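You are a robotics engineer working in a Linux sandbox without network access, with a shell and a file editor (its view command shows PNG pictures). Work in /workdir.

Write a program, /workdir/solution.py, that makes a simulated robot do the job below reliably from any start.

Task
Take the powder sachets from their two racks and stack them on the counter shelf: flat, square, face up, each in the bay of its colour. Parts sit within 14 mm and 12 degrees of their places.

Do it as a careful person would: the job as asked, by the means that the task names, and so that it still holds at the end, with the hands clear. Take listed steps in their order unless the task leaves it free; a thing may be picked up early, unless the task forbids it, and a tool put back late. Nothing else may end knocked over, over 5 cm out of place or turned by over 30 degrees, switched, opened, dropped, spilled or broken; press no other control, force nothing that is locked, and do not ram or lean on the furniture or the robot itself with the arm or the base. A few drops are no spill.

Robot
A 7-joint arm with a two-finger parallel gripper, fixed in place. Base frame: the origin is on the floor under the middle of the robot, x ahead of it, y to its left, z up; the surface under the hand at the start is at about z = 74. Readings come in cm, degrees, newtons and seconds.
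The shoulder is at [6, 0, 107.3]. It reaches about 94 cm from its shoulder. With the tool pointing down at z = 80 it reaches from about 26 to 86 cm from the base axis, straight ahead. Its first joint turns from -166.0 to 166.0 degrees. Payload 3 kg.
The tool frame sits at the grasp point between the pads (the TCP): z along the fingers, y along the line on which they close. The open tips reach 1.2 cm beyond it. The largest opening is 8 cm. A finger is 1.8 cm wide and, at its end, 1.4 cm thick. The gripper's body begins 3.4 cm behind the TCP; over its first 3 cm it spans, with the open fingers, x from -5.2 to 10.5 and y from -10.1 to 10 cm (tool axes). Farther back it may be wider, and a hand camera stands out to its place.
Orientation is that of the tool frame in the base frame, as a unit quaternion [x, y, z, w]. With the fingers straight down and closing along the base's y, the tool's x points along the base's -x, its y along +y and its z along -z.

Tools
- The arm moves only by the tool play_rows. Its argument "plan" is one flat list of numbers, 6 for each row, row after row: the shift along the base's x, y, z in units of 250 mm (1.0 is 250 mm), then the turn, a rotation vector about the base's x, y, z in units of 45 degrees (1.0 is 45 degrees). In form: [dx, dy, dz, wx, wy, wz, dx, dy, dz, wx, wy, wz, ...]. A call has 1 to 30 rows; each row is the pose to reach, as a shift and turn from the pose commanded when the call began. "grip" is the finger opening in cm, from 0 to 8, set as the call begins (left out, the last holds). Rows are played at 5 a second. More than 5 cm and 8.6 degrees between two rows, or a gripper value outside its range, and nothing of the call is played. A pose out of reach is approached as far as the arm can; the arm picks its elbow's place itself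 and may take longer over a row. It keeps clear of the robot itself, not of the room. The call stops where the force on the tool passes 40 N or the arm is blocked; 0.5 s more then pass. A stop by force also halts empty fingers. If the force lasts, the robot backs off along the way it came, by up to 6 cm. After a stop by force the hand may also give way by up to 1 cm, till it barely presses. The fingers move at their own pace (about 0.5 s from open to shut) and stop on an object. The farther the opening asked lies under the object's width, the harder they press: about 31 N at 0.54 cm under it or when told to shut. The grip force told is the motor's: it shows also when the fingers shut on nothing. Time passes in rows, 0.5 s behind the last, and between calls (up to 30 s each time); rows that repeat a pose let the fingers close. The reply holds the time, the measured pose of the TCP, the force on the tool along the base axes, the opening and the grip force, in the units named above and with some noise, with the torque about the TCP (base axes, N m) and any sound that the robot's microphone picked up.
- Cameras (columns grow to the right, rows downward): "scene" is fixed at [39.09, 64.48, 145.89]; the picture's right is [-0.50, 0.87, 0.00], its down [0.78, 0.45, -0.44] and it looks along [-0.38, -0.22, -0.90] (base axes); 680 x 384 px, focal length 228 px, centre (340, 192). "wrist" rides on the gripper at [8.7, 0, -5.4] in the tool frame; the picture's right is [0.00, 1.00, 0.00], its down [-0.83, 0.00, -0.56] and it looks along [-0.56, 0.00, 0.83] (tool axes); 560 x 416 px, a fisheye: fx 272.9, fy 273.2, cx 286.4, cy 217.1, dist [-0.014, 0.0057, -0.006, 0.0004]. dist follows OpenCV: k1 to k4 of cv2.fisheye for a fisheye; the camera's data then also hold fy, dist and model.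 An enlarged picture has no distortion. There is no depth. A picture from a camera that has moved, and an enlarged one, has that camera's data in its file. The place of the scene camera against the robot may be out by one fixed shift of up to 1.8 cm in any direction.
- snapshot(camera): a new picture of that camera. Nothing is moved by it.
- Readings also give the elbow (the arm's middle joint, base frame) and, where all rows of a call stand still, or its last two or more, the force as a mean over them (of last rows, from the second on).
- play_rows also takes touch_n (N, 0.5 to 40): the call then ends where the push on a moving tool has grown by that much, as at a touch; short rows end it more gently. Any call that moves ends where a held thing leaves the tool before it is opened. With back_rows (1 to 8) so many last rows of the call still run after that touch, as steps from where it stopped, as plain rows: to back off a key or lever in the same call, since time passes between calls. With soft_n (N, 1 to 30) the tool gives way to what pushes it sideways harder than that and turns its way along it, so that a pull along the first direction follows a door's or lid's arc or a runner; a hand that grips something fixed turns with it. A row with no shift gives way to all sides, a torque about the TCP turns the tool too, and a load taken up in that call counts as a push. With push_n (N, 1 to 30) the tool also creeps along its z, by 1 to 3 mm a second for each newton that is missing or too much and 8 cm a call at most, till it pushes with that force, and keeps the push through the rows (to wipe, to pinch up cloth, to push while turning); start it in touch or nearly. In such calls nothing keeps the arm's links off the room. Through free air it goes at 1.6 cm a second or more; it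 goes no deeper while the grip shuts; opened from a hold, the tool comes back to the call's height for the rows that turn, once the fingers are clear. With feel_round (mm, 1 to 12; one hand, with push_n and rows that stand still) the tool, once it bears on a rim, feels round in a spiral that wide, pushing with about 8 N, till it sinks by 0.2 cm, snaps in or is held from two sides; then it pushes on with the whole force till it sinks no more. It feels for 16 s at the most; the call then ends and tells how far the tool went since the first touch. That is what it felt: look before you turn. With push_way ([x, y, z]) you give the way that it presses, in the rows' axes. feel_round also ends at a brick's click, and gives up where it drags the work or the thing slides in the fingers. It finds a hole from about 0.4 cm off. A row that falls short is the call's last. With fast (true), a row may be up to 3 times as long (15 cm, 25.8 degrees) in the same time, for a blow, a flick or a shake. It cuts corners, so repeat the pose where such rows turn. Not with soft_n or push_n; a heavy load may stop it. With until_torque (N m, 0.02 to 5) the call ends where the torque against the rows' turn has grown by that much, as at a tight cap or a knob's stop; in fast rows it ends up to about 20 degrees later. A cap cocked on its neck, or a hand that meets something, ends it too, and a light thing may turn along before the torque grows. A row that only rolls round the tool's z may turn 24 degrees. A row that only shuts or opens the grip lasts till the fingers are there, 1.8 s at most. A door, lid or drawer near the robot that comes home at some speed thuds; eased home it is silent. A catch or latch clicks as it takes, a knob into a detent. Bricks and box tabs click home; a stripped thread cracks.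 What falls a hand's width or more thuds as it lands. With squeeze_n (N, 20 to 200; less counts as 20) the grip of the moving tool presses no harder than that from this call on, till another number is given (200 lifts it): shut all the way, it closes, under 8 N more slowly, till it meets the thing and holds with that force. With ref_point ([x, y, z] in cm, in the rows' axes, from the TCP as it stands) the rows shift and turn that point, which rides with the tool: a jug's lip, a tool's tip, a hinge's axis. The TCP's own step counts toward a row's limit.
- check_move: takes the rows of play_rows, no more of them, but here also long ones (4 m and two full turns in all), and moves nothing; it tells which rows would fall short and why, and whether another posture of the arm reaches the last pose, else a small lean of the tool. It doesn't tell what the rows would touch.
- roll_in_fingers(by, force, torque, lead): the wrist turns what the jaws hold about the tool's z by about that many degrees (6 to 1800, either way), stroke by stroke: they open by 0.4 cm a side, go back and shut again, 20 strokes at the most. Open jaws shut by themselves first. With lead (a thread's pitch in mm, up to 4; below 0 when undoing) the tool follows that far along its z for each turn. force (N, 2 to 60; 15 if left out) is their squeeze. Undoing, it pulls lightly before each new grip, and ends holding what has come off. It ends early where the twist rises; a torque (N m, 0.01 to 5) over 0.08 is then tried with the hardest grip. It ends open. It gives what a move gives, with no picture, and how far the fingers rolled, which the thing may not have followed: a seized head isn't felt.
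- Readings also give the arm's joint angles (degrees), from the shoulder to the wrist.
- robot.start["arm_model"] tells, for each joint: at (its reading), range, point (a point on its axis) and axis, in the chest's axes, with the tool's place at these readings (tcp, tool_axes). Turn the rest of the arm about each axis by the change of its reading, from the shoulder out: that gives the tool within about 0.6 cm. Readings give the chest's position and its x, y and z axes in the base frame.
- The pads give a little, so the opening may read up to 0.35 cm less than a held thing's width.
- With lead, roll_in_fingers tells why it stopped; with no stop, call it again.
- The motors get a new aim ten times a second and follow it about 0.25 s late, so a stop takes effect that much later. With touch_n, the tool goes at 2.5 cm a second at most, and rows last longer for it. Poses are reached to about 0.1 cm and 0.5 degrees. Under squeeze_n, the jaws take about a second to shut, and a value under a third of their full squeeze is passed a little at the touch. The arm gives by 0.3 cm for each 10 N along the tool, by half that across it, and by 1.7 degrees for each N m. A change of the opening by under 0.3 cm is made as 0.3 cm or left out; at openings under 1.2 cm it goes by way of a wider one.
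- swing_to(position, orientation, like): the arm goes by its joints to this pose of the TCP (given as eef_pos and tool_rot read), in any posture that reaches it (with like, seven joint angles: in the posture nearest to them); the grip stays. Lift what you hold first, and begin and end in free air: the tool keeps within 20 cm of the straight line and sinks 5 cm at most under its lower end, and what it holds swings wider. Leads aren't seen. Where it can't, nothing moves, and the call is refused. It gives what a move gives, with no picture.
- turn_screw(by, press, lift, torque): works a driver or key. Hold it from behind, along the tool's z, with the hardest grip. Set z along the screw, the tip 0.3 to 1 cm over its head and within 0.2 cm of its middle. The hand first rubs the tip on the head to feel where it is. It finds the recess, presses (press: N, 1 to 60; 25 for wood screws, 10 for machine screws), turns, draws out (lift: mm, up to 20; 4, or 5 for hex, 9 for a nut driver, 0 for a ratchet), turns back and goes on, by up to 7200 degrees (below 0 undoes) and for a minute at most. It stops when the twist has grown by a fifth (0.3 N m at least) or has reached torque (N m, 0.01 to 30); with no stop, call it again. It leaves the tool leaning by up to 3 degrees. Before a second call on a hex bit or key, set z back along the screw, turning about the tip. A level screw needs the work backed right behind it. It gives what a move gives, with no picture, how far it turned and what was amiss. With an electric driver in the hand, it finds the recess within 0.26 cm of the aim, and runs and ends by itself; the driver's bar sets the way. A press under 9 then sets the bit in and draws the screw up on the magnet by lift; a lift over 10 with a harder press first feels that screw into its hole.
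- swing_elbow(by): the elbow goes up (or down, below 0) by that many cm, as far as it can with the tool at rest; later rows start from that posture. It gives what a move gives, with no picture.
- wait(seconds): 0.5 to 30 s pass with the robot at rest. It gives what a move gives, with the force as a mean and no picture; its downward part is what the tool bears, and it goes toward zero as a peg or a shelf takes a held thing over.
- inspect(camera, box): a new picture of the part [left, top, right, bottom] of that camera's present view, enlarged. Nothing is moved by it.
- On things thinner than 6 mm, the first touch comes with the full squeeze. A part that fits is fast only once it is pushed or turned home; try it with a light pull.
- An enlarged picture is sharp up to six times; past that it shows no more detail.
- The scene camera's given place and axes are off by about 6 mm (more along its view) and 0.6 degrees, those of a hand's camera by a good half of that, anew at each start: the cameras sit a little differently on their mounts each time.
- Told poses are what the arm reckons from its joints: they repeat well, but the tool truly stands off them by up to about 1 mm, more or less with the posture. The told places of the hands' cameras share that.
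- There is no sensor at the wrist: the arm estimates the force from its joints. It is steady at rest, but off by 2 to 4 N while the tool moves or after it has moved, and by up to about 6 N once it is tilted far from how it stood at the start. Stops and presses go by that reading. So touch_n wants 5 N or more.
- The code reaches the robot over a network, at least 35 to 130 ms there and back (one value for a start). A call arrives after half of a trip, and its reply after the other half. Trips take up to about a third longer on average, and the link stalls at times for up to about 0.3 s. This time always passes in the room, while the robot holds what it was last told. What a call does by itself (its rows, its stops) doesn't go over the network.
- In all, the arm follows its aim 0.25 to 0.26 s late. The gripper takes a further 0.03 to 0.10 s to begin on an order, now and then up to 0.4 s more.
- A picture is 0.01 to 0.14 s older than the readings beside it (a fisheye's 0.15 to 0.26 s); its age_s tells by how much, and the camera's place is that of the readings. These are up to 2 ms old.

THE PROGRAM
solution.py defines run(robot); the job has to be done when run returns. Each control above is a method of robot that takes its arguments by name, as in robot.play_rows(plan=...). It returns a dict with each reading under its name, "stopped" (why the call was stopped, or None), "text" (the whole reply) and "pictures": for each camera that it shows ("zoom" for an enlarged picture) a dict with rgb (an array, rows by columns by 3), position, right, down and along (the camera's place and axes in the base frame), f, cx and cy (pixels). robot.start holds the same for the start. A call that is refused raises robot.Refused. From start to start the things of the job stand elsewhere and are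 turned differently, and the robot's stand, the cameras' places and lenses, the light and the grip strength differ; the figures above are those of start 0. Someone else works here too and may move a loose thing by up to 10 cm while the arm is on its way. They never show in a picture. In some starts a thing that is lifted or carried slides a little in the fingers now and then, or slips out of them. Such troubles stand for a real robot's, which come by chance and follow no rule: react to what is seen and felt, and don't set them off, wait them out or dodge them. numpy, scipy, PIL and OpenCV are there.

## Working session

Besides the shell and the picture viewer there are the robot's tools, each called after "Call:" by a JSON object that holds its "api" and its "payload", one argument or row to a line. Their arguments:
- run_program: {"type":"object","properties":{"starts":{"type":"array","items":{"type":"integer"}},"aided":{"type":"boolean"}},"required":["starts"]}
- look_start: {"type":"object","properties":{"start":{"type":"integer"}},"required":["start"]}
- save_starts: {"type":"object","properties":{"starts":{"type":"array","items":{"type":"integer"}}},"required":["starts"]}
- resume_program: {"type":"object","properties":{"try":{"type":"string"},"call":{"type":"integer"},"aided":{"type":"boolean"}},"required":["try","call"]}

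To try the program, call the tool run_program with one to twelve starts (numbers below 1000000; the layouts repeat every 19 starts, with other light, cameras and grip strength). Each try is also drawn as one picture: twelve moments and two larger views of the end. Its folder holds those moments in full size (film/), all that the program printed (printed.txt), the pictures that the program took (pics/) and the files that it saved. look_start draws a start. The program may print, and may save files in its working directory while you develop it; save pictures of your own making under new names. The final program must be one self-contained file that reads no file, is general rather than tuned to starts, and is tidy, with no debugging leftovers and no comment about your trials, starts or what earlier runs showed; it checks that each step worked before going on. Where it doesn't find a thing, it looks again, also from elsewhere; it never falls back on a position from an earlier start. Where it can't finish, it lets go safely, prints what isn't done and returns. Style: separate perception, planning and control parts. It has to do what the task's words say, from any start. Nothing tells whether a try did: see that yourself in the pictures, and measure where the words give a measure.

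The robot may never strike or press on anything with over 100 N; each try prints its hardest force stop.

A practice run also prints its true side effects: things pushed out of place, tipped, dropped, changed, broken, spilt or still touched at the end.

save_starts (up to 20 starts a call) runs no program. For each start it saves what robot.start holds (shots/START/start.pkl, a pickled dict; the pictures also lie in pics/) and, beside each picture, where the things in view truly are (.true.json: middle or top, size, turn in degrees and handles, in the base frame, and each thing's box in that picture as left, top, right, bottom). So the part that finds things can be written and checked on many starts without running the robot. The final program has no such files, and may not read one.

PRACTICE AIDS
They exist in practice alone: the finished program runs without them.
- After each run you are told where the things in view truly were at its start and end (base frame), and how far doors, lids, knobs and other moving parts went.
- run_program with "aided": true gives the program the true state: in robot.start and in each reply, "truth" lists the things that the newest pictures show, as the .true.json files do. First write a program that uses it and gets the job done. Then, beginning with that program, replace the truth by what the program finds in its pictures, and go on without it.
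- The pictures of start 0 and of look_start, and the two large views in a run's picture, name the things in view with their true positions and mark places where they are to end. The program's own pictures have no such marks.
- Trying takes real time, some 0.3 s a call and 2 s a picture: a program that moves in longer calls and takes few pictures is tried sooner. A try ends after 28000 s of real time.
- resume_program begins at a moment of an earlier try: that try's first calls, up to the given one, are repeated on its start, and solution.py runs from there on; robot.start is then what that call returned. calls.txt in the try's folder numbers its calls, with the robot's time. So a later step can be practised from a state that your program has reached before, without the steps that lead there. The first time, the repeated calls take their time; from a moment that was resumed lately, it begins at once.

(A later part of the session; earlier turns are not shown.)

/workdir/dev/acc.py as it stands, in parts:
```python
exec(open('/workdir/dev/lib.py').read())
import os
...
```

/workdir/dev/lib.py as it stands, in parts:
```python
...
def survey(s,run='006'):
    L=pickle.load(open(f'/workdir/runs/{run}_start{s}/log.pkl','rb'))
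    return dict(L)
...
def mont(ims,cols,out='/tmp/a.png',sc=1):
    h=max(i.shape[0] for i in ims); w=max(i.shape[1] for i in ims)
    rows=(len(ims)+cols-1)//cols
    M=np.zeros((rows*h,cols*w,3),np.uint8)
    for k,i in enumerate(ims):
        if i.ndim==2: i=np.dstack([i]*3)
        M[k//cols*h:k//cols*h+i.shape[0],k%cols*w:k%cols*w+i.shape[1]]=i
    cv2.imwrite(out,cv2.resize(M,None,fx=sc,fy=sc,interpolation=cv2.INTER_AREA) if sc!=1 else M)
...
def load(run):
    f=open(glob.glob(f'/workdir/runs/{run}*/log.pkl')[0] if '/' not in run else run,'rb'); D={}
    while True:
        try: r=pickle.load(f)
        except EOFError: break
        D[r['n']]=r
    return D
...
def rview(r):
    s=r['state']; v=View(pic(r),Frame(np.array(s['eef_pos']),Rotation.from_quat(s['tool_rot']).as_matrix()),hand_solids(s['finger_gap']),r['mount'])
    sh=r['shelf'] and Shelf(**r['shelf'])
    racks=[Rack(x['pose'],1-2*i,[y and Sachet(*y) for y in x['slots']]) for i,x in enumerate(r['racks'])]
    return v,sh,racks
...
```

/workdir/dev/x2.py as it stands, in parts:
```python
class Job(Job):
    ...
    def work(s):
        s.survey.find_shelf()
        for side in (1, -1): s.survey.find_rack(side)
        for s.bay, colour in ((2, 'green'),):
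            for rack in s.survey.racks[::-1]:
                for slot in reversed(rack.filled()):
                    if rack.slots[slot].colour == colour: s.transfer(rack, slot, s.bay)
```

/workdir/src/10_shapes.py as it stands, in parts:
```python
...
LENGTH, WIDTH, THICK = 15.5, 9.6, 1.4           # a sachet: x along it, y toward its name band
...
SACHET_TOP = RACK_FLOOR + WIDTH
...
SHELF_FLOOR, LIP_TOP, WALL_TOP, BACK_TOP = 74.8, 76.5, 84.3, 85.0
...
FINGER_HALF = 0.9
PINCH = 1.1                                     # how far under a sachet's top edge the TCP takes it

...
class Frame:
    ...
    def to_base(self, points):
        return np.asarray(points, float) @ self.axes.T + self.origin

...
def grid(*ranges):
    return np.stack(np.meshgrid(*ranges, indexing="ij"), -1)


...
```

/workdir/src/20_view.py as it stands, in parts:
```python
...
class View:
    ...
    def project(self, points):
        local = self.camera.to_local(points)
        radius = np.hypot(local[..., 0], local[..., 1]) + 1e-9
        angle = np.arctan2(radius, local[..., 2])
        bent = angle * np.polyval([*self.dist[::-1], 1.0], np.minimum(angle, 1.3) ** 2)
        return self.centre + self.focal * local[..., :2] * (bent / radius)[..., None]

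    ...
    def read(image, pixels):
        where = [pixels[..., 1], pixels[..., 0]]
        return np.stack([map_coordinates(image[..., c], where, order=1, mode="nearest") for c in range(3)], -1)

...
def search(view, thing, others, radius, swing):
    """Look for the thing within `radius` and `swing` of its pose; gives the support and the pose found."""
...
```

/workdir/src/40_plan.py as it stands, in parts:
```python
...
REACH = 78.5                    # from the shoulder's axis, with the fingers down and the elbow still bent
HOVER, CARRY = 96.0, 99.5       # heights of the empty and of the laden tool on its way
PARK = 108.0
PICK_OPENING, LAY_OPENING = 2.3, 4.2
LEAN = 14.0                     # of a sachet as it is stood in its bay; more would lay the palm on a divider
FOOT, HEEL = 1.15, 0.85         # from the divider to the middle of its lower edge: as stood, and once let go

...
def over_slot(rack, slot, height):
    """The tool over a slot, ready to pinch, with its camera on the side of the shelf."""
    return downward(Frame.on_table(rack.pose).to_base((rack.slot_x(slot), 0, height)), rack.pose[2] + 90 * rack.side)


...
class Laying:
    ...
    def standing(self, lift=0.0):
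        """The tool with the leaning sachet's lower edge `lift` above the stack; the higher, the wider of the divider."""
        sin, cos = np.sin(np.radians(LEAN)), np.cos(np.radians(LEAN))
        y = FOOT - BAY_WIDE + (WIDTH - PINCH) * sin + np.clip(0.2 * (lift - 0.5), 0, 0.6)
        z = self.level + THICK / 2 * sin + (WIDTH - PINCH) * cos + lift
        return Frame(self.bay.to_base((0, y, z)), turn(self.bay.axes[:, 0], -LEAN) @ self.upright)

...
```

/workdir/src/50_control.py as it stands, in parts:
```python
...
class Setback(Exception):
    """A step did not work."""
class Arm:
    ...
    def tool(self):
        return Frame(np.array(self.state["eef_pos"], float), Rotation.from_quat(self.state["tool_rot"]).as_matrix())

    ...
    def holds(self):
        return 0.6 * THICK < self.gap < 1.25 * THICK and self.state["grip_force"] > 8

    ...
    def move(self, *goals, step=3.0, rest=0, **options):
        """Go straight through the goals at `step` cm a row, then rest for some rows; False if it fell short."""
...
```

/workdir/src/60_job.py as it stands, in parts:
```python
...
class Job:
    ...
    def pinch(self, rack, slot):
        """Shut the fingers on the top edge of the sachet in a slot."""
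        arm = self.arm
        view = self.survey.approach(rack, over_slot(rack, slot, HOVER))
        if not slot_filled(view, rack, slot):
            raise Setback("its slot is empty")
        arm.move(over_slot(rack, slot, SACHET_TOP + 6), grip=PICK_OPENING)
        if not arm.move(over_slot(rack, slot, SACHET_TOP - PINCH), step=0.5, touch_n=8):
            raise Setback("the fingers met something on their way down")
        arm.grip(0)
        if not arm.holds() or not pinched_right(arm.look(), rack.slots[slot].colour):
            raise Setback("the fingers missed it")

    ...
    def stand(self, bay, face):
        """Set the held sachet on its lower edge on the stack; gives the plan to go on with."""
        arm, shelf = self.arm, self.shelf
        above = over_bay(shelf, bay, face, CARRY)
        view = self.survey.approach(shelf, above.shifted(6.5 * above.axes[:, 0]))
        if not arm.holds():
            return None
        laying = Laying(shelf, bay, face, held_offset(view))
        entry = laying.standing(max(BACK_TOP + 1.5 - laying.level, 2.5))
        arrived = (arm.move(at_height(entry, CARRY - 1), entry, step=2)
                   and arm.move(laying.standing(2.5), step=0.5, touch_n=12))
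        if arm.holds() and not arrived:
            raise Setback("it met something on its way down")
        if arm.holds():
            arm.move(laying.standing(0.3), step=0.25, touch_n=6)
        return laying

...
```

```bash
cd /workdir && for d in runs/009_* runs/011_* runs/013_* runs/008*; do echo "$d g=$(grep -m1 -E ' g 1\.2' $d/out.txt | sed 's/.* g //' | cut -c1-10) slips=$(grep -c 'left the tool' $d/out.txt): $(grep '  H ' $d/out.txt | tr -d '[]' | awk '{printf "%.1f ", $4}')"; done; grep -h 'left the tool' runs/0*/out.txt | cut -c1-150
```

```text
runs/009_start0 g=1.22 30.6  slips=1: 3.7 3.7 3.7 3.7 3.7 4.0 3.6 3.7 4.3 3.7 3.8 3.7 3.7 3.7 3.7 3.7 3.7 3.7 3.7 3.6 3.7 3.6 4.2 3.8 3.7 3.7 3.7 3.7 4.0 3.8 3.7 3.6 3.6 3.8 4.2 
runs/009_start1 g=1.26 19.6  slips=0: 3.7 3.7 3.6 3.6 3.7 3.6 3.8 3.8 3.7 3.7 3.6 3.6 3.6 3.6 3.8 3.7 3.7 3.8 3.8 3.8 3.7 3.7 3.8 3.7 3.8 3.8 3.7 3.7 3.8 3.7 3.7 3.7 
runs/009_start2 g=1.22 39.2  slips=3: 3.7 3.7 3.7 3.8 3.8 3.7 3.6 3.7 3.8 3.8 3.7 3.7 3.6 3.7 3.7 3.7 3.6 3.8 3.7 3.7 3.8 3.8 3.7 3.9 3.8 3.7 3.8 4.3 3.7 3.7 3.7 3.7 
runs/009_start3 g=1.2 40.5 q slips=0: 3.6 3.7 3.6 3.7 3.7 3.7 3.7 3.7 3.8 3.7 3.6 3.6 3.7 3.7 3.7 3.7 3.7 3.8 3.7 3.7 3.6 3.7 3.8 3.8 3.7 3.6 3.6 3.7 3.8 3.8 3.6 3.7 
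runs/009_start5 g=1.22 38.4  slips=2: 3.7 3.7 3.7 3.7 3.7 3.7 3.8 3.8 3.7 4.0 3.6 3.6 3.7 3.6 3.8 3.8 3.6 3.7 3.6 3.7 3.7 3.7 3.7 3.7 3.8 3.8 3.7 4.4 3.6 3.7 3.7 3.7 3.7 3.7 
runs/009_start7 g=1.2 41.8 q slips=1: 3.7 3.7 3.8 3.8 3.8 3.8 3.6 3.6 3.8 3.8 3.6 3.6 3.7 3.7 3.6 3.7 3.6 3.6 3.8 3.9 3.7 3.7 3.8 3.8 3.7 4.1 3.7 3.7 3.7 3.7 3.8 4.2 3.6 3.6 
runs/011_start11 g=1.23 25.9  slips=1: 3.7 3.7 3.7 4.2 4.2 4.2 4.1 4.2 4.4 4.4 4.1 3.7 4.2 3.8 3.7 3.7 3.7 3.7 3.6 3.6 3.6 3.6 3.6 3.6 4.0 
runs/011_start4 g=1.25 22.6  slips=0: 3.6 3.7 3.7 3.7 3.6 3.7 3.7 3.7 3.6 3.6 3.8 3.6 3.8 3.7 3.7 3.7 3.7 3.6 3.7 3.7 
runs/011_start6 g=1.24 25.0  slips=0: 3.7 3.8 3.7 3.7 3.6 3.6 3.7 3.7 3.7 3.6 3.7 3.7 3.6 3.8 3.8 3.7 3.7 3.7 3.7 3.7 3.7 3.7 
runs/013_start10 g=1.25 27.1  slips=0: 3.7 3.6 3.7 3.8 3.7 3.6 3.8 3.6 3.7 3.7 3.7 3.6 3.6 3.7 3.6 3.6 3.7 
runs/013_start11 g=1.23 26.1  slips=1: 3.7 4.1 3.7 3.7 3.7 4.1 3.7 4.4 3.7 3.7 3.8 3.8 3.7 3.7 5.4 3.6 
runs/013_start4 g=1.25 22.9  slips=0: 3.7 3.7 3.8 3.7 3.6 3.7 3.6 3.7 3.7 3.7 3.6 3.7 3.7 3.7 3.7 3.7 
runs/013_start6 g=1.24 25.0  slips=0: 3.7 3.8 3.8 3.6 3.7 3.7 3.8 3.6 3.7 3.7 3.6 3.7 3.7 3.7 3.6 3.7 
runs/013_start8 g=1.24 26.0  slips=0: 3.6 3.6 3.8 3.7 3.8 3.6 3.7 3.7 3.6 3.6 3.6 3.6 3.6 3.7 3.8 3.8 
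runs/013_start9 g=1.25 21.8  slips=1: 3.6 3.8 3.7 3.8 3.7 3.6 3.7 3.8 3.7 3.7 3.7 3.6 3.6 3.6 3.6 3.6 3.6 3.6 3.5 3.5 
runs/008_start7 g=1.2 42.0 q slips=1: 
   #124 play_ 188.2 [80.26, 25.86, 88.31] F [0.3, 1.0, 1.8] g 0.0 32.5 q [19, 59, 0, 55, 0, 66, 66] stopped in row 4: the held thing left the tool; th
   #43 play_ 56.6 [37.7, 65.92, 88.2] F [0.1, -1.9, -1.3] g 0.0 24.8 q [63, 45, 2, 80, -2, 56, -69] stopped in row 5: the held thing left the tool; th
   #259 play_ 403.6 [68.76, 5.87, 89.15] F [0.6, -0.1, -0.8] g 0.0 29.6 q [6, 27, -1, 110, 0, 43, 46] stopped in row 6: the held thing left the tool; 
   #327 play_ 502.9 [20.04, 53.23, 87.68] F [2.5, -0.3, -2.3] g 0.0 30.7 q [71, 18, 4, 127, -2, 36, -48] stopped in row 4: the held thing left the too
   #376 play_ 576.4 [73.39, 11.21, 90.42] F [1.8, -0.1, -2.2] g 0.0 30.5 q [11, 34, -1, 95, 0, 51, 50] stopped in row 6: the held thing left the tool;
   #93 play_ 142.8 [13.25, 53.89, 90.26] F [-1.0, 0.2, -2.9] g 0.0 29.2 q [78, 14, 4, 128, -2, 38, -54] stopped in row 6: the held thing left the tool
   #285 play_ 457.0 [63.64, 18.37, 89.32] F [0.9, 1.1, -4.3] g 0.0 29.8 q [18, 23, 0, 115, 0, 41, 59] stopped in row 5: the held thing left the tool; 
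   #172 play_ 264.6 [38.51, 71.77, 91.05] F [0.0, 1.5, 1.6] g 0.0 32.4 q [64, 58, 3, 52, -2, 71, -58] stopped in row 6: the held thing left the tool; 
   #322 play_ 557.3 [45.01, 61.3, 88.46] F [0.1, 0.6, 0.8] g 0.0 17.9 q [55, 44, 3, 82, -3, 55, -67] stopped in row 4: the held thing left the tool; t
   #390 play_ 651.5 [78.45, 3.88, 90.25] F [0.0, -0.8, 0.2] g 0.0 18.7 q [4, 42, -2, 82, 1, 56, 37] stopped in row 5: the held thing left the tool; th
   #158 swing 250.5 [56.07, 44.58, 99.77] F [-1.4, 2.7, 1.7] g 0.0 17.3 q [40, 25, 2, 95, -1, 60, -40] the held thing left the tool; the commanded pos
```

```bash
cd /workdir && cat > /tmp/f.py <<'EOF'
exec(open('/workdir/dev/lib.py').read())
D=load('013_start4'); ims=[]
for n,r in D.items():
    if r['state']['finger_gap']>7.9 and r['shelf'] and not ims: pick=r; ims.append(1)
ims=[]
rs=[pick]+[r for r in D.values() if 4.1<r['state']['finger_gap']<4.3][:1]+[r for r in D.values() if r['state']['finger_gap']<1.4 and r['state']['eef_pos'][2]>95][:1]
for r in rs:
    v,sh,racks=rview(r); g=r['state']['finger_gap']
    ys=np.arange(-1,5,.0125); zs=np.arange(-4.5,2,.0125)
    P=v.tool.to_base(grid([0.9],g/2+ys,zs)[0].swapaxes(0,1))
    im=np.ascontiguousarray((255*(v.read(v.rgb,v.project(P))[:,:,::-1]/255)**.6).astype(np.uint8))
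    for y in range(0,5): cv2.line(im,(int((y+1)*80),0),(int((y+1)*80),519),(0,0,255),1); cv2.putText(im,str(y),(int((y+1)*80)+2,12),0,.45,(0,0,255),1)
    for z in range(-4,2): cv2.line(im,(0,int((z+4.5)*80)),(479,int((z+4.5)*80)),(255,0,0),1); cv2.putText(im,str(z),(2,int((z+4.5)*80)-2),0,.45,(255,0,0),1)
    ims.append(im)
mont(ims,3)
EOF
python3 /tmp/f.py
```

```text
(no output)
```

View /tmp/a.png

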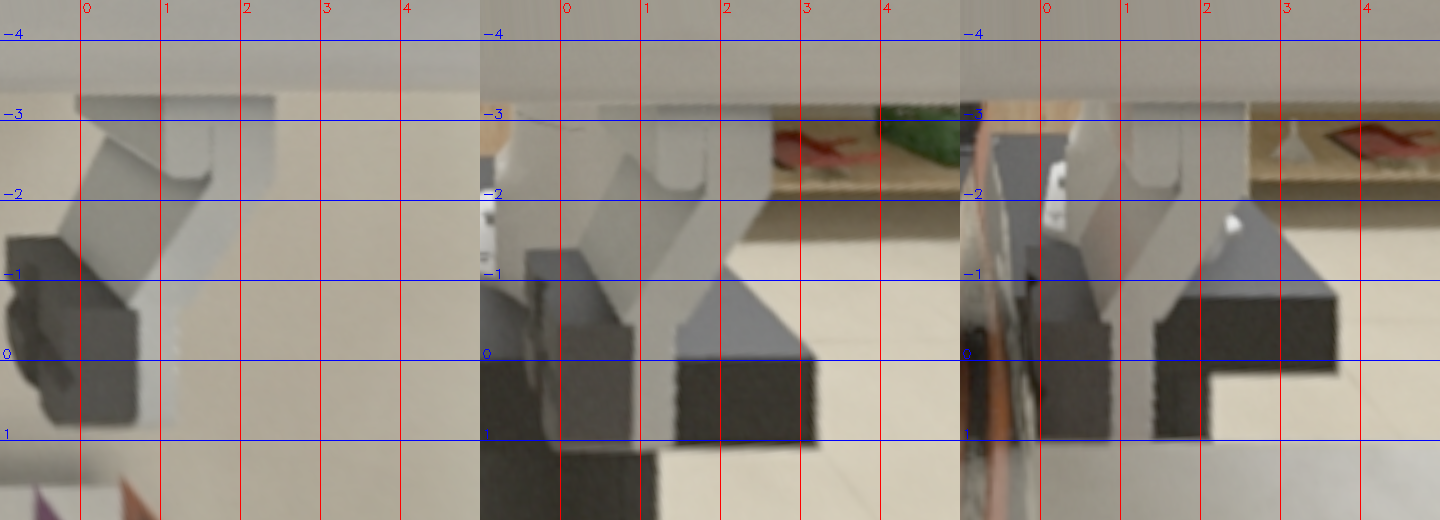

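```bash
cd /workdir && cat > /tmp/g.py <<'EOF'
import re,glob
for f in sorted(glob.glob('/workdir/runs/0[01]*/out.txt')):
    g=None;last=[];out=[]
    for l in open(f):
        m=re.search(r'#(\d+) (\w+) ([\d.]+) \[(.*?)\].* g ([\d.]+) ([\d.]+)',l)
        if m: last.append((m[2],float(m[3]),float(m[5])))
        m=re.search(r' H \[(.*?)\] (\S+) (\S+)',l)
        if m:
            v=[float(x) for x in m[1].split()]
            if v[2]>3.88: out.append('%s s=%.2f x=%.2f gap %.2f (before %.2f) h%s dt %.1f'%(last[-1][0],v[2]-3.7,v[0],last[-1][2],last[-3][2],m[3],last[-1][1]-last[-2][1]))
    if out: print(f); print('   '+'\n   '.join(out))
EOF
python3 /tmp/g.py; for d in runs/009_start{0,2,5,7} runs/01[13]_start11; do grep -A1 "swing" $d/out.txt | grep -E " g (0\.[1-9]|1\.[01])" | cut -c1-120; grep -E "play_.* g (0\.[1-9]|1\.[01])" $d/out.txt | cut -c1-120; done
```

```text
/workdir/runs/009_start0/out.txt
   swing s=0.33 x=-0.23 gap 1.20 (before 1.22) h9.7 dt 4.4
   swing s=0.56 x=-0.05 gap 1.20 (before 1.22) h9.7 dt 7.2
   swing s=0.50 x=-0.01 gap 1.20 (before 1.22) h9.7 dt 3.3
   swing s=0.31 x=-0.17 gap 1.20 (before 1.22) h9.7 dt 4.9
   swing s=0.55 x=0.11 gap 1.20 (before 1.22) h9.7 dt 7.7
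/workdir/runs/009_start2/out.txt
   swing s=0.22 x=-0.18 gap 1.19 (before 1.19) h9.6 dt 3.7
   swing s=0.62 x=-0.16 gap 1.16 (before 1.22) h9.6 dt 3.4
/workdir/runs/009_start5/out.txt
   swing s=0.25 x=-0.14 gap 1.18 (before 1.22) h9.6 dt 3.9
   swing s=0.67 x=-0.03 gap 1.18 (before 1.20) h9.6 dt 4.8
/workdir/runs/009_start7/out.txt
   swing s=0.37 x=0.15 gap 1.18 (before 1.20) h9.6 dt 2.9
   swing s=0.51 x=-0.09 gap 1.18 (before 1.20) h9.8 dt 3.6
/workdir/runs/011_start11/out.txt
   swing s=0.49 x=-0.15 gap 1.21 (before 1.23) h9.7 dt 5.8
   swing s=0.45 x=-0.12 gap 1.21 (before 1.21) h9.7 dt 1.2
   swing s=0.49 x=-0.16 gap 1.21 (before 1.21) h9.8 dt 1.2
   swing s=0.44 x=-0.12 gap 1.21 (before 1.21) h9.8 dt 1.2
   swing s=0.46 x=-0.23 gap 1.21 (before 1.21) h9.8 dt 1.2
   swing s=0.74 x=-0.18 gap 1.21 (before 1.21) h9.8 dt 1.2
   swing s=0.69 x=-0.09 gap 1.21 (before 1.21) h9.7 dt 5.7
   swing s=0.39 x=-0.10 gap 1.21 (before 1.23) h9.7 dt 3.8
   swing s=0.50 x=-0.03 gap 1.21 (before 1.23) h9.8 dt 2.2
   swing s=0.29 x=-0.09 gap 1.21 (before 1.23) h9.6 dt 2.5
/workdir/runs/013_start11/out.txt
   swing s=0.39 x=-0.08 gap 1.21 (before 1.23) h9.6 dt 3.6
   swing s=0.37 x=-0.07 gap 1.21 (before 1.23) h9.6 dt 3.7
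   swing s=0.73 x=-0.04 gap 1.21 (before 1.23) h9.6 dt 1.9
   swing s=1.67 x=-0.11 gap 0.48 (before 1.23) h9.9 dt 2.4
   #43 swing 56.6 [43.96, 45.3, 99.54] F [0.6, -1.8, -0.5] g 1.19 39.1 q [44, 12, 6, 115, -2, 53, -173] 
   #81 swing 117.9 [43.98, 45.29, 99.51] F [1.9, 0.1, -0.9] g 1.19 38.9 q [45, 12, 5, 115, -1, 54, -174] 
   #109 swing 163.1 [34.78, 36.11, 99.54] F [1.8, 0.6, -2.1] g 1.16 39.3 q [50, -9, 2, 141, 0, 48, 6] 
   #129 swing 194.8 [44.01, 45.3, 99.53] F [2.1, 0.3, -1.6] g 1.19 39.0 q [44, 12, 6, 115, -2, 53, -174] 
   #167 swing 253.7 [52.55, 36.8, 99.49] F [1.5, -0.3, -0.4] g 1.19 39.2 q [34, 12, 5, 114, -2, 54, -185] 
   #186 swing 285.0 [52.45, 36.8, 99.46] F [1.4, -1.7, -0.9] g 1.19 39.5 q [37, 12, 1, 114, 0, 54, -186] 
   #205 swing 314.8 [43.25, 27.54, 99.56] F [1.6, -0.9, -1.4] g 1.19 39.1 q [36, -9, 0, 141, 0, 48, -9] 
   #224 swing 347.3 [52.42, 36.82, 99.45] F [2.1, -1.6, -2.1] g 1.19 38.7 q [34, 12, 4, 114, -1, 53, -186] 
   #243 swing 379.6 [43.16, 27.62, 99.54] F [0.6, 0.7, -1.9] g 1.19 38.5 q [31, -9, 6, 141, 1, 48, -9] 
   #292 swing 448.7 [60.9, 28.28, 99.52] F [-0.3, -2.2, -2.0] g 1.19 39.0 q [25, 16, 3, 109, -1, 55, -196] 
   #311 swing 478.7 [51.66, 19.18, 99.52] F [1.3, -0.6, 0.8] g 1.19 39.0 q [30, -3, -7, 135, -1, 49, -22] 
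   #341 swing 520.5 [60.89, 28.34, 99.46] F [-0.9, -0.7, -1.8] g 1.19 39.3 q [26, 16, 2, 109, -1, 55, -196] 
   #360 swing 553.1 [51.68, 19.22, 99.46] F [2.1, -0.5, -1.1] g 1.16 38.5 q [20, -3, 3, 135, 0, 49, -22] 
   #39 play_ 49.0 [31.6, 61.16, 82.98] F [-0.3, 0.5, 0.3] g 1.19 38.5 q [64, 38, 4, 101, -2, 42, -56] 
   #40 play_ 52.2 [31.63, 61.15, 99.46] F [0.2, -0.4, -2.1] g 1.19 38.8 q [64, 24, 4, 97, -1, 59, -57] 
   #46 play_ 60.0 [40.91, 39.23, 85.71] F [0.0, -0.4, -0.2] g 1.19 38.5 q [51, 18, 0, 131, -24, 36, -155] 
   #47 play_ 64.1 [41.27, 38.94, 83.13] F [0.6, 0.9, 0.4] g 1.19 38.8 q [51, 21, -1, 130, -26, 33, -154] stopped in row 
   #66 play_ 94.2 [41.14, 38.9, 84.5] F [0.4, 0.0, 0.4] g 1.19 38.6 q [51, 19, -1, 130, -25, 35, -154] stopped in row 16
   #77 play_ 110.2 [14.32, 49.26, 83.06] F [2.5, -0.9, 2.1] g 1.19 38.9 q [56, 19, 23, 137, -16, 27, -33] 
   #78 play_ 113.2 [14.3, 49.23, 99.51] F [1.5, -0.8, -2.3] g 1.19 38.5 q [51, -3, 30, 134, 2, 49, -46] 
   #84 play_ 120.9 [40.84, 39.16, 88.46] F [1.0, -0.1, -1.9] g 1.19 39.2 q [51, 14, 0, 131, -23, 39, -156] 
   #85 play_ 124.7 [41.26, 38.9, 85.99] F [-0.6, -0.7, 0.9] g 1.19 39.0 q [50, 17, 0, 131, -24, 36, -155] stopped in row
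   #96 play_ 142.7 [64.18, 0.68, 83.03] F [1.8, -2.0, -0.6] g 1.19 39.2 q [2, 27, -1, 120, 0, 32, 41] 
   #97 play_ 143.9 [63.46, -0.06, 83.05] F [3.7, 1.7, -1.9] g 1.19 38.9 q [1, 26, -1, 122, 1, 32, 40] 
   #112 play_ 166.2 [40.91, 39.19, 89.87] F [1.8, -1.6, -0.5] g 1.16 38.8 q [48, 12, 3, 131, -22, 40, 24] 
   #113 play_ 169.7 [41.18, 38.93, 87.12] F [1.5, -0.9, 1.2] g 1.16 38.8 q [48, 16, 2, 130, -25, 38, 26] 
   #125 play_ 184.7 [71.07, 8.73, 82.96] F [-1.4, -5.3, 0.6] g 1.19 39.3 q [8, 37, -1, 102, 1, 41, 48] 
   #126 play_ 187.9 [71.13, 8.83, 99.54] F [-0.7, -0.8, -1.6] g 1.19 38.9 q [9, 23, -1, 99, 1, 58, 48] 
   #132 play_ 197.6 [40.82, 39.24, 91.3] F [0.2, 0.1, -0.2] g 1.19 38.6 q [51, 11, 0, 130, -20, 43, -158] 
   #133 play_ 201.4 [41.2, 38.84, 88.5] F [1.9, -1.0, 3.2] g 1.19 38.7 q [51, 14, 0, 131, -23, 39, -157] 
   #152 play_ 231.8 [41.13, 38.92, 89.86] F [0.7, -0.7, 2.0] g 1.19 38.7 q [46, 12, 4, 131, -24, 41, 24] 
   #163 play_ 245.9 [37.33, 65.13, 82.97] F [1.8, -0.4, -0.4] g 1.19 38.5 q [62, 48, 3, 83, -3, 49, -59] 
   #164 play_ 249.1 [37.35, 65.1, 99.55] F [1.9, 0.2, -2.1] g 1.19 39.4 q [62, 35, 3, 79, -2, 66, -60] 
   #170 play_ 257.1 [49.27, 30.75, 85.75] F [-0.1, -0.2, -0.1] g 1.19 39.1 q [39, 17, -2, 132, -26, 32, -165] 
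   #171 play_ 261.2 [49.57, 30.48, 83.15] F [1.9, 0.0, 1.7] g 1.19 38.8 q [39, 21, -2, 131, -28, 29, -164] stopped in ro
   #182 play_ 277.0 [22.95, 55.17, 82.98] F [0.5, -0.6, 1.0] g 1.19 39.6 q [72, 27, 1, 122, -1, 32, -51] 
   #183 play_ 280.1 [22.94, 55.17, 99.56] F [1.8, -1.2, -1.3] g 1.19 39.6 q [70, 10, 4, 118, -1, 53, -51] 
   #189 play_ 288.2 [49.32, 30.74, 87.06] F [0.4, 0.5, -1.2] g 1.19 39.1 q [39, 16, -2, 132, -25, 33, -167] 
   #190 play_ 291.8 [49.59, 30.44, 84.42] F [2.2, -0.2, 3.2] g 1.19 38.6 q [39, 19, -2, 131, -27, 31, -165] 
   #201 play_ 309.0 [17.15, 51.24, 83.03] F [1.6, -2.0, -0.3] g 1.19 38.9 q [75, 20, 2, 132, -2, 27, -46] 
   #202 play_ 312.0 [17.08, 51.2, 99.5] F [1.2, -1.1, -1.8] g 1.19 38.9 q [73, 1, 5, 129, 0, 50, -47] 
   #208 play_ 317.9 [49.33, 30.86, 88.46] F [1.0, -0.4, -2.4] g 1.19 38.9 q [36, 14, 2, 131, -25, 36, 14] 
   #209 play_ 321.4 [49.65, 30.44, 85.87] F [0.7, -0.5, 1.0] g 1.19 39.2 q [36, 17, 1, 131, -27, 32, 15] 
   #220 play_ 336.8 [80.17, 19.24, 82.99] F [0.6, 1.3, 0.4] g 1.19 38.7 q [16, 58, -2, 65, 2, 58, 55] 
   #221 play_ 340.0 [80.13, 19.23, 99.48] F [0.7, -0.9, -2.2] g 1.19 39.5 q [16, 47, -2, 59, 2, 74, 55] 
   #227 play_ 350.3 [49.38, 30.7, 89.98] F [-0.8, -0.8, -1.4] g 1.19 38.7 q [36, 12, 2, 131, -24, 37, -168] 
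   #239 play_ 373.2 [75.64, 13.85, 83.0] F [0.6, -1.6, -0.4] g 1.19 39.4 q [12, 46, -1, 87, 1, 48, 52] 
   #240 play_ 376.3 [75.63, 13.84, 99.44] F [2.1, -0.8, -1.1] g 1.19 38.5 q [13, 33, -2, 83, 1, 64, 52] 
   #246 play_ 382.5 [49.32, 30.72, 91.3] F [0.4, -1.8, -2.1] g 1.19 38.9 q [35, 11, 2, 131, -23, 39, 11] 
   #247 play_ 386.6 [49.63, 30.56, 88.74] F [1.9, 1.7, -0.5] g 1.19 39.2 q [36, 14, 2, 131, -26, 36, 13] stopped in row 
   #258 play_ 402.1 [68.78, 5.91, 82.95] F [1.8, -1.5, 1.2] g 1.19 39.2 q [6, 33, -1, 109, 0, 37, 46] 
   #277 play_ 424.8 [49.6, 30.44, 90.04] F [0.7, -0.9, 2.1] g 1.19 39.1 q [35, 12, 2, 131, -24, 37, 11] 
   #288 play_ 440.8 [34.45, 63.22, 83.11] F [1.3, -1.7, 0.5] g 1.19 39.3 q [63, 43, 3, 92, -3, 45, -58] 
   #289 play_ 443.8 [34.45, 63.19, 99.44] F [0.7, 0.4, -1.4] g 1.19 39.4 q [63, 29, 4, 88, -2, 62, -58] 
   #295 play_ 452.1 [57.72, 22.24, 85.69] F [1.6, -1.8, -0.5] g 1.19 39.3 q [29, 21, -4, 127, -23, 30, -180] 
   #296 play_ 456.1 [58.08, 22.11, 83.25] F [0.5, 0.9, 0.3] g 1.19 39.6 q [29, 24, -5, 126, -25, 27, -178] stopped in ro
   #307 play_ 471.8 [28.68, 59.17, 82.97] F [1.8, -0.8, -0.8] g 1.19 38.5 q [66, 34, 3, 108, -2, 38, -54] 
   #308 play_ 475.0 [28.68, 59.2, 99.51] F [0.3, -0.1, -0.9] g 1.19 38.8 q [64, 19, 5, 104, -2, 57, -55] 
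   #314 play_ 482.7 [57.84, 22.3, 87.07] F [-0.4, -2.0, -0.9] g 1.19 39.2 q [32, 19, -7, 127, -22, 30, -1] 
   #315 play_ 486.5 [58.07, 21.99, 84.7] F [0.6, -0.1, -1.0] g 1.19 39.4 q [32, 22, -7, 126, -22, 28, 0] stopped in row 
   #326 play_ 501.8 [20.0, 53.29, 82.93] F [1.3, 0.7, 1.6] g 1.19 39.2 q [72, 24, 3, 127, -2, 30, -48] 
   #337 play_ 512.4 [20.02, 53.16, 83.05] F [-0.5, 1.2, 0.1] g 1.19 39.1 q [72, 23, 3, 127, -2, 30, -48] 
   #338 play_ 515.3 [20.09, 53.2, 99.5] F [-0.6, -0.2, -2.3] g 1.19 38.8 q [70, 6, 5, 124, -1, 51, -49] 
   #344 play_ 523.5 [57.8, 22.28, 88.55] F [-0.2, -0.7, 0.2] g 1.19 39.1 q [27, 17, -2, 127, -23, 33, -181] 
   #345 play_ 527.3 [58.14, 21.95, 85.88] F [2.1, -0.7, 2.4] g 1.19 39.1 q [27, 21, -3, 126, -25, 30, -179] 
   #363 play_ 556.2 [57.81, 22.26, 89.82] F [1.0, 0.0, -1.9] g 1.16 39.8 q [22, 16, 3, 127, -24, 35, 0] 
   #364 play_ 559.7 [58.18, 22.22, 87.28] F [0.7, 0.6, 2.8] g 1.16 39.4 q [25, 19, 0, 126, -26, 32, 2] 
   #394 play_ 598.0 [58.1, 21.89, 88.6] F [2.7, -0.2, 2.3] g 1.19 38.9 q [25, 17, -1, 127, -24, 33, 0] 
   #413 play_ 628.8 [58.04, 22.0, 89.94] F [1.1, -0.5, 1.4] g 1.19 39.1 q [26, 16, -1, 127, -24, 35, -181] 
   #135 swing 206.4 [34.83, 50.54, 99.46] F [0.3, 0.8, -1.9] g 1.18 38.7 q [58, 10, 3, 117, -1, 53, 16] 
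   #174 swing 274.7 [34.97, 50.37, 99.47] F [-0.4, 1.6, -2.5] g 1.18 39.2 q [58, 10, 2, 117, 0, 53, 15] 
   #357 swing 569.6 [61.01, 42.7, 99.52] F [-0.5, 1.1, -3.1] g 1.18 39.1 q [34, 30, 4, 87, -3, 63, -185] 
   #132 play_ 202.4 [77.32, 33.95, 99.51] F [-0.4, -0.2, -2.7] g 1.18 39.4 q [26, 57, 0, 41, 0, 82, 67] 
   #138 play_ 209.7 [40.94, 53.55, 90.0] F [-0.8, 0.3, -2.9] g 1.18 38.9 q [62, 29, -2, 103, -16, 52, 24] 
   #139 play_ 213.5 [41.23, 53.36, 87.22] F [-1.0, 0.2, 1.0] g 1.16 38.9 q [62, 32, -3, 104, -16, 48, 26] 
   #177 play_ 278.3 [40.97, 53.6, 92.83] F [-0.9, 0.7, -2.6] g 1.18 39.1 q [61, 27, -2, 103, -16, 55, 24] 
   #178 play_ 282.4 [41.18, 53.31, 90.2] F [0.4, -0.2, -2.7] g 1.18 38.7 q [61, 29, -2, 103, -17, 53, 26] stopped in row
   #360 play_ 572.9 [57.94, 36.56, 88.54] F [0.3, 0.6, -3.1] g 1.18 39.0 q [40, 28, -2, 109, -19, 43, -173] 
   #361 play_ 576.3 [58.15, 36.39, 86.57] F [-1.2, -0.5, -1.1] g 1.18 39.5 q [41, 30, -4, 109, -19, 40, -174] stopped in
   #109 swing 168.4 [34.7, 43.4, 99.53] F [0.1, 1.4, 1.4] g 1.18 42.0 q [52, 1, 4, 130, 0, 50, 12] 
   #319 swing 492.4 [51.72, 26.33, 99.46] F [-1.4, 2.7, -0.6] g 1.18 42.0 q [31, 2, -2, 128, 0, 50, -15] 
   #377 swing 588.3 [51.62, 26.46, 99.52] F [-1.0, 0.6, -0.3] g 1.18 41.9 q [26, 2, 4, 128, 0, 50, -15] 
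   #112 play_ 171.4 [40.85, 46.57, 89.98] F [-0.3, 1.5, 0.0] g 1.18 41.7 q [57, 20, -1, 118, -19, 46, 24] 
   #113 play_ 174.8 [41.18, 46.21, 87.83] F [-1.5, -0.1, 1.4] g 1.18 42.4 q [56, 22, -1, 118, -20, 43, 25] stopped in ro
   #131 play_ 202.0 [40.82, 46.48, 91.33] F [-0.5, 1.2, 0.4] g 1.18 42.1 q [55, 19, 1, 118, -19, 48, -156] 
   #132 play_ 205.6 [41.12, 46.2, 89.08] F [1.0, 1.3, 3.2] g 1.18 42.2 q [55, 21, 1, 118, -20, 45, -155] stopped in row 
   #322 play_ 495.7 [57.76, 29.54, 87.1] F [-0.4, 2.1, 1.1] g 1.18 41.6 q [35, 24, -3, 119, -21, 36, 4] 
   #323 play_ 499.5 [58.01, 29.28, 84.83] F [-0.3, 1.1, 2.4] g 1.18 41.1 q [35, 26, -4, 119, -22, 33, 5] stopped in row 
   #380 play_ 591.1 [57.64, 29.46, 91.31] F [-0.8, 1.5, 0.7] g 1.18 42.0 q [33, 19, -1, 120, -20, 40, 3] 
   #381 play_ 594.5 [58.07, 29.27, 89.33] F [0.9, 1.6, 3.2] g 1.18 41.8 q [33, 21, -1, 119, -22, 38, 3] stopped in row 1
   #122 play_ 201.7 [48.22, 31.87, 87.55] F [0.3, 1.0, 2.2] g 1.08 25.9 q [39, 15, 1, 132, -26, 35, 15] stopped in row 1
   #402 swing 668.8 [58.75, 11.99, 99.5] F [0.3, 0.5, 0.8] g 0.48 25.6 q [10, 4, 3, 126, -1, 50, -31] 
```

```bash
cd /workdir && grep -B3 "did not go back" runs/013_start9/out.txt | grep -E "play|H " | cut -c1-150 | head -8; python3 - <<'EOF'
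p='src/10_shapes.py'; s=open(p).read()
s=s.replace("PINCH = 1.1  ","PINCH = 2.0  ")
open(p,'w').write(s)
p='src/40_plan.py'; s=open(p).read()
s=s.replace("PICK_OPENING, LAY_OPENING = 2.3, 4.2","SNUG_OPENING, PICK_OPENING, LAY_OPENING = 1.7, 2.3, 4.2")
s=s.replace("LEAN = 14.0                     # of a sachet as it is stood in its bay; more would lay the palm on a divider\n",
"LEAN = 16.0                     # of a sachet as it is stood in its bay, to keep the fingers off the right divider\nLOWEST = 83.6                   # of the leaning tool, to keep the palm off the left divider\n")
s=s.replace("        z = self.level + THICK / 2 * sin + (WIDTH - PINCH) * cos + lift\n","        z = max(self.level + THICK / 2 * sin + (WIDTH - PINCH) * cos + lift, LOWEST)\n")
s=s.replace("HOVER, CARRY = 96.0, 99.5 ","HOVER, CARRY = 96.0, 99.5 ")
open(p,'w').write(s)
p='src/50_control.py'; s=open(p).read()
s=s.replace("return 0.6 * THICK < self.gap < 1.25 * THICK and","return 0.15 < self.gap < 1.25 * THICK and")
open(p,'w').write(s)
p='src/60_job.py'; s=open(p).read()
s=s.replace('''        if not arm.move(over_slot(rack, slot, SACHET_TOP - PINCH), step=0.5, touch_n=8):
            raise Setback("the fingers met something on their way down")
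''','''        if not arm.move(over_slot(rack, slot, SACHET_TOP - 0.8), step=0.5, touch_n=8):
            raise Setback("the fingers met something on their way down")
        # Their thick roots pass between the neighbours only once the fingers are nearly shut.
        arm.move(arm.tool, arm.tool, over_slot(rack, slot, SACHET_TOP - PINCH), step=0.25, touch_n=8, grip=SNUG_OPENING)
''')
s=s.replace('''        entry = laying.standing(max(BACK_TOP + 1.5 - laying.level, 2.5))''','''        entry = laying.standing(max(BACK_TOP + 1.5 - laying.level, 3.5))''')
s=s.replace("arm.move(laying.standing(2.5), step=0.5, touch_n=12))","arm.move(laying.standing(3.2), step=0.5, touch_n=12))")
s=s.replace("arm.move(laying.standing(0.3), step=0.25, touch_n=6)","arm.move(laying.standing(0.5), step=0.25, touch_n=6)")
open(p,'w').write(s)
p='dev/x2.py'; s=open(p).read()
s=s.replace("((2, 'green'),)","((0, 'orange'),)").replace("s.survey.racks[::-1]","s.survey.racks")
open(p,'w').write(s)
EOF
dev/build.sh dev/x2.py
```

```text
      H [-0.21 -0.46  3.61] 98 9.8
   #359 play_ 579.0 [20.33, 74.38, 87.9] F [0.2, -0.5, 1.8] g 1.28 21.7 q [79, 51, 0, 69, 0, 60, -60] stopped in row 26: the force on the tool changed
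      H [-0.16 -0.26  3.62] 95 9.7
   #364 play_ 589.0 [20.31, 74.4, 87.87] F [-0.4, 0.4, 1.0] g 1.28 22.5 q [79, 50, 1, 70, -1, 59, -60] stopped in row 26: the force on the tool change
      H [-0.12 -0.25  3.6 ] 94 9.7
   #369 play_ 598.9 [20.19, 74.4, 87.87] F [-0.4, -0.4, 2.4] g 1.25 21.5 q [79, 51, 1, 70, -1, 60, -60] stopped in row 26: the force on the tool chang
      H [-0.11 -0.16  3.55] 92 9.7
   #374 play_ 608.8 [20.18, 74.46, 87.88] F [0.1, 1.3, 1.3] g 1.25 22.4 q [79, 51, 0, 70, 0, 59, -60] stopped in row 26: the force on the tool changed
```

Call:
{"api": "run_program", "payload": {
  "starts": [8],
  "aided": true
}}

```text
start 8: the program ran to its end; ended at 275 s after 193 calls; force stops 0; side effects: none; picture: runs/014_start8/film.png
truly, at the start (base frame, cm): washing powder sachet middle [4.6, 53.6, 79.3], turned 0.0 degrees; washing powder sachet middle [7.3, 55.9, 79.3], turned 0.0 degrees; washing powder sachet middle [9.9, 58.2, 79.3], turned 0.0 degrees; washing powder sachet middle [12.6, 60.4, 79.3], turned 0.0 degrees; washing powder sachet middle [15.3, 62.7, 79.3], turned 0.0 degrees; washing powder sachet middle [17.9, 65.0, 79.3], turned 0.0 degrees; washing powder sachet middle [20.6, 67.3, 79.3], turned 0.0 degrees; washing powder sachet middle [23.2, 69.5, 79.3], turned 0.0 degrees; washing powder sachet middle [25.9, 71.8, 79.3], turned 0.0 degrees; washing powder sachet middle [54.1, 2.5, 79.3], turned 0.0 degrees; washing powder sachet middle [56.4, 5.2, 79.3], turned 0.0 degrees; washing powder sachet middle [58.6, 7.9, 79.3], turned 0.0 degrees; washing powder sachet middle [60.8, 10.6, 79.3], turned 0.0 degrees; washing powder sachet middle [63.0, 13.4, 79.3], turned 0.0 degrees; washing powder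 sachet middle [65.3, 16.1, 79.3], turned 0.0 degrees; washing powder sachet middle [67.5, 18.8, 79.3], turned 0.0 degrees
truly, at the end (base frame, cm): washing powder sachet middle [33.0, 47.4, 78.4], turned -44.0 degrees; washing powder sachet middle [7.3, 55.9, 79.3], turned 157.0 degrees; washing powder sachet middle [9.9, 58.2, 79.3], turned 157.0 degrees; washing powder sachet middle [12.6, 60.4, 79.3], turned 157.0 degrees; washing powder sachet middle [32.7, 47.3, 77.0], turned -45.0 degrees; washing powder sachet middle [17.9, 65.0, 79.3], turned 157.0 degrees; washing powder sachet middle [23.2, 69.5, 79.3], turned 157.0 degrees; washing powder sachet middle [25.9, 71.8, 79.3], turned 157.0 degrees; washing powder sachet middle [54.1, 2.5, 79.3], turned 122.0 degrees; washing powder sachet middle [33.2, 47.7, 82.7], turned -45.0 degrees; washing powder sachet middle [58.6, 7.9, 79.3], turned 122.0 degrees; washing powder sachet middle [32.7, 47.8, 81.3], turned -46.0 degrees; washing powder sachet middle [63.0, 13.4, 79.3], turned 122.0 degrees; washing powder sachet middle [65.3, 16.1, 79.3], turned 122.0 degrees; washing powder sachet middle [67.5, 18.8, 79.3], turned 122.0 degrees; washing powder sachet middle [69.7, 21.5, 79.3], turned 122.0 degrees
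Not done: 6 sachets are left in the left rack
Not done: 6 sachets are left in the right rack
```

```bash
cd /workdir && grep -E "^PR|SETB|  H " runs/014_start8/out.txt | cut -c1-170; grep -E "play_.*, 8[23]\.[0-9]*\] F.* g (1\.[0-9]*|2\.[0-9]*) " runs/014_start8/out.txt | cut -c1-90 | head -24
```

```text
      H [-0.11 -0.07  2.83] 90 9.7
PR 0 stood [-0.05 -2.46 83.65] [-0.13 -3.08 81.  ] y-45.0 t74 [76.1, 85.8]
PR 0 open [-0.05 -2.46 83.6 ] [-0.13 -3.08 79.5 ] y-45.0 t74 [74.7, 84.4]
PR 0 57 [ 0.05 -0.86 82.94] [-0.2  -2.44 79.  ] y-45.0 t55 [74.7, 83.3]
PR 0 end [-0.    1.36 82.45] [-0.19 -0.6  75.5 ] y-45.0 t0 [74.8, 76.2]
      H [-0.11 -0.15  2.85] 90 9.6
PR 1 stood [ 0.   -2.46 84.33] [-0.08 -3.14 81.6 ] y-46.0 t74 [76.7, 86.4] [-0.22 -0.59 75.5 ] y-45.0 t0 [74.8, 76.2]
PR 1 open [-0.02 -2.47 84.32] [-0.29 -3.35 80.7 ] y-45.0 t68 [76.0, 85.4] [-0.22 -0.59 75.5 ] y-45.0 t0 [74.8, 76.2]
PR 1 57 [ 0.02 -0.81 84.32] [-0.22 -2.43 80.3 ] y-45.0 t54 [75.9, 84.6] [-0.22 -0.59 75.5 ] y-45.0 t0 [74.8, 76.2]
PR 1 end [-0.01  1.34 82.47] [-0.29 -0.81 77.  ] y-45.0 t0 [76.2, 77.7] [-0.22 -0.45 75.5 ] y-45.0 t0 [74.8, 76.2]
      H [ 0.07 -0.12  2.82] 90 9.6
PR 2 stood [ 0.05 -2.46 85.68] [ 0.08 -3.13 83.  ] y-46.0 t74 [78.1, 87.8] [-0.27 -0.79 77.  ] y-45.0 t0 [76.2, 77.7]
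PR 2 open [ 0.05 -2.45 85.69] [ 0.15 -3.34 82.2 ] y-45.0 t67 [77.5, 86.9] [-0.27 -0.79 77.  ] y-45.0 t0 [76.2, 77.7]
PR 2 57 [-0.02 -0.81 85.76] [ 0.08 -2.42 81.7 ] y-45.0 t54 [77.4, 86.1] [-0.27 -0.79 77.  ] y-45.0 t0 [76.2, 77.7]
PR 2 end [ 0.01  1.31 83.53] [ 0.09 -0.72 78.4 ] y-45.0 t0 [77.7, 79.1] [-0.27 -0.65 77.  ] y-45.0 t0 [76.2, 77.7]
PR 3 stood [-0.   -2.45 87.16] [ 0.03 -0.79 78.4 ] y-45.0 t0 [77.7, 79.1]
PR 3 open [-0.   -2.45 87.13] [ 0.03 -0.79 78.4 ] y-45.0 t0 [77.7, 79.1]
PR 3 57 [ 0.05 -0.82 87.23] [ 0.03 -0.79 78.4 ] y-44.0 t0 [77.7, 79.1]
PR 3 end [ 0.03  1.38 84.9 ] [ 0.03 -0.79 78.4 ] y-44.0 t0 [77.7, 79.1]
      H [-0.26 -0.08  2.87] 90 9.7
PR 4 stood [ 0.01 -2.43 88.64] [-0.29 -3.15 85.9 ] y-44.0 t74 [81.1, 90.8]
PR 4 open [ 0.01 -2.43 88.64] [-0.01 -3.3  85.1 ] y-43.0 t68 [80.4, 89.9]
PR 4 57 [-0.01 -0.83 88.72] [-0.01 -2.45 84.6 ] y-45.0 t55 [80.3, 89.0]
PR 4 end [ 0.05  1.33 86.31] [-0.   -0.47 81.3 ] y-46.0 t0 [80.6, 82.0]
      H [-0.2   0.12  2.86] 90 9.7
PR 5 stood [ 0.   -2.43 90.1 ] [ 0.1  -3.11 87.4 ] y-44.0 t74 [82.5, 92.2] [-0.03 -0.56 81.3 ] y-46.0 t0 [80.6, 82.0]
PR 5 open [ 0.   -2.42 90.1 ] [ 0.38 -3.39 86.5 ] y-45.0 t67 [81.8, 91.2] [ 0.04 -0.64 81.3 ] y-45.0 t0 [80.6, 82.0]
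PR 5 57 [ 0.04 -0.81 90.09] [ 0.46 -2.48 86.  ] y-45.0 t54 [81.7, 90.3] [ 0.04 -0.64 81.3 ] y-45.0 t0 [80.5, 82.0]
PR 5 end [-0.1   1.34 87.87] [ 0.39 -0.71 82.7 ] y-45.0 t0 [82.0, 83.5] [ 0.11 -0.28 81.3 ] y-46.0 t0 [80.6, 82.0]
   #41 play_ 55.6 [20.81, 67.32, 83.32] F [-0.3, -0.3, -0.1] g 2.33 0.0 q [76, 42, 1, 93, 
   #42 play_ 57.7 [20.72, 67.16, 82.1] F [0.9, -1.7, 0.4] g 1.74 0.1 q [78, 43, 0, 94, 0, 
   #43 play_ 59.3 [20.71, 67.16, 82.09] F [0.7, -1.2, 0.9] g 1.26 25.8 q [78, 43, 0, 94, 0
   #52 play_ 75.7 [34.12, 46.09, 83.65] F [-0.5, -0.8, -0.5] g 1.26 26.4 q [66, 23, -4, 12
   #53 play_ 77.3 [34.12, 46.09, 83.6] F [-0.3, 0.1, -1.4] g 2.25 0.1 q [66, 23, -4, 125, 
   #54 play_ 79.3 [33.05, 47.29, 82.94] F [0.5, -1.9, -1.2] g 2.25 0.1 q [54, 23, 6, 128, 
   #63 play_ 94.0 [15.43, 62.66, 83.29] F [0.3, -0.5, -0.6] g 2.27 0.0 q [79, 34, 2, 108, 
   #64 play_ 96.1 [15.45, 62.65, 82.1] F [0.6, -0.3, -0.3] g 1.66 0.0 q [79, 35, 2, 108, -
   #65 play_ 97.7 [15.47, 62.66, 82.13] F [1.6, -0.3, 0.9] g 1.26 25.6 q [79, 35, 3, 108, 
   #85 play_ 132.4 [4.64, 53.7, 83.31] F [0.6, -0.4, -1.1] g 2.27 0.0 q [89, 22, 2, 130, -
   #86 play_ 134.5 [4.66, 53.7, 82.07] F [1.2, -0.5, 0.3] g 1.66 0.1 q [89, 23, 2, 129, -2
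   #87 play_ 136.1 [4.66, 53.7, 82.09] F [0.7, 0.8, 1.2] g 1.26 26.6 q [89, 23, 3, 130, -2
   #107 play_ 172.8 [71.79, 24.26, 83.25] F [0.2, -1.4, -1.1] g 2.27 0.1 q [21, 44, -1, 90
   #108 play_ 174.9 [71.77, 24.29, 82.03] F [1.3, 0.1, 0.1] g 1.66 0.1 q [20, 45, 0, 90, 0
   #109 play_ 176.5 [71.76, 24.29, 82.05] F [0.9, 0.1, 0.4] g 1.26 26.1 q [20, 45, 0, 90, 
   #129 play_ 206.9 [60.63, 10.69, 83.21] F [1.1, -1.0, -1.2] g 2.25 0.1 q [12, 24, -1, 12
   #130 play_ 208.8 [60.63, 10.66, 82.14] F [0.8, -1.6, -0.2] g 1.66 0.1 q [12, 25, -1, 12
   #131 play_ 210.3 [60.63, 10.66, 82.14] F [0.9, -1.5, -0.3] g 1.26 25.2 q [12, 25, -1, 1
   #151 play_ 247.3 [56.2, 5.33, 83.3] F [-0.2, 0.2, 0.3] g 2.27 0.1 q [16, 18, -9, 136, 6
   #152 play_ 249.4 [56.24, 5.23, 82.09] F [1.0, -0.9, -0.9] g 1.66 0.1 q [16, 20, -9, 136
   #153 play_ 251.0 [56.24, 5.23, 82.11] F [1.0, -1.1, -1.0] g 1.26 25.7 q [16, 20, -9, 13
```

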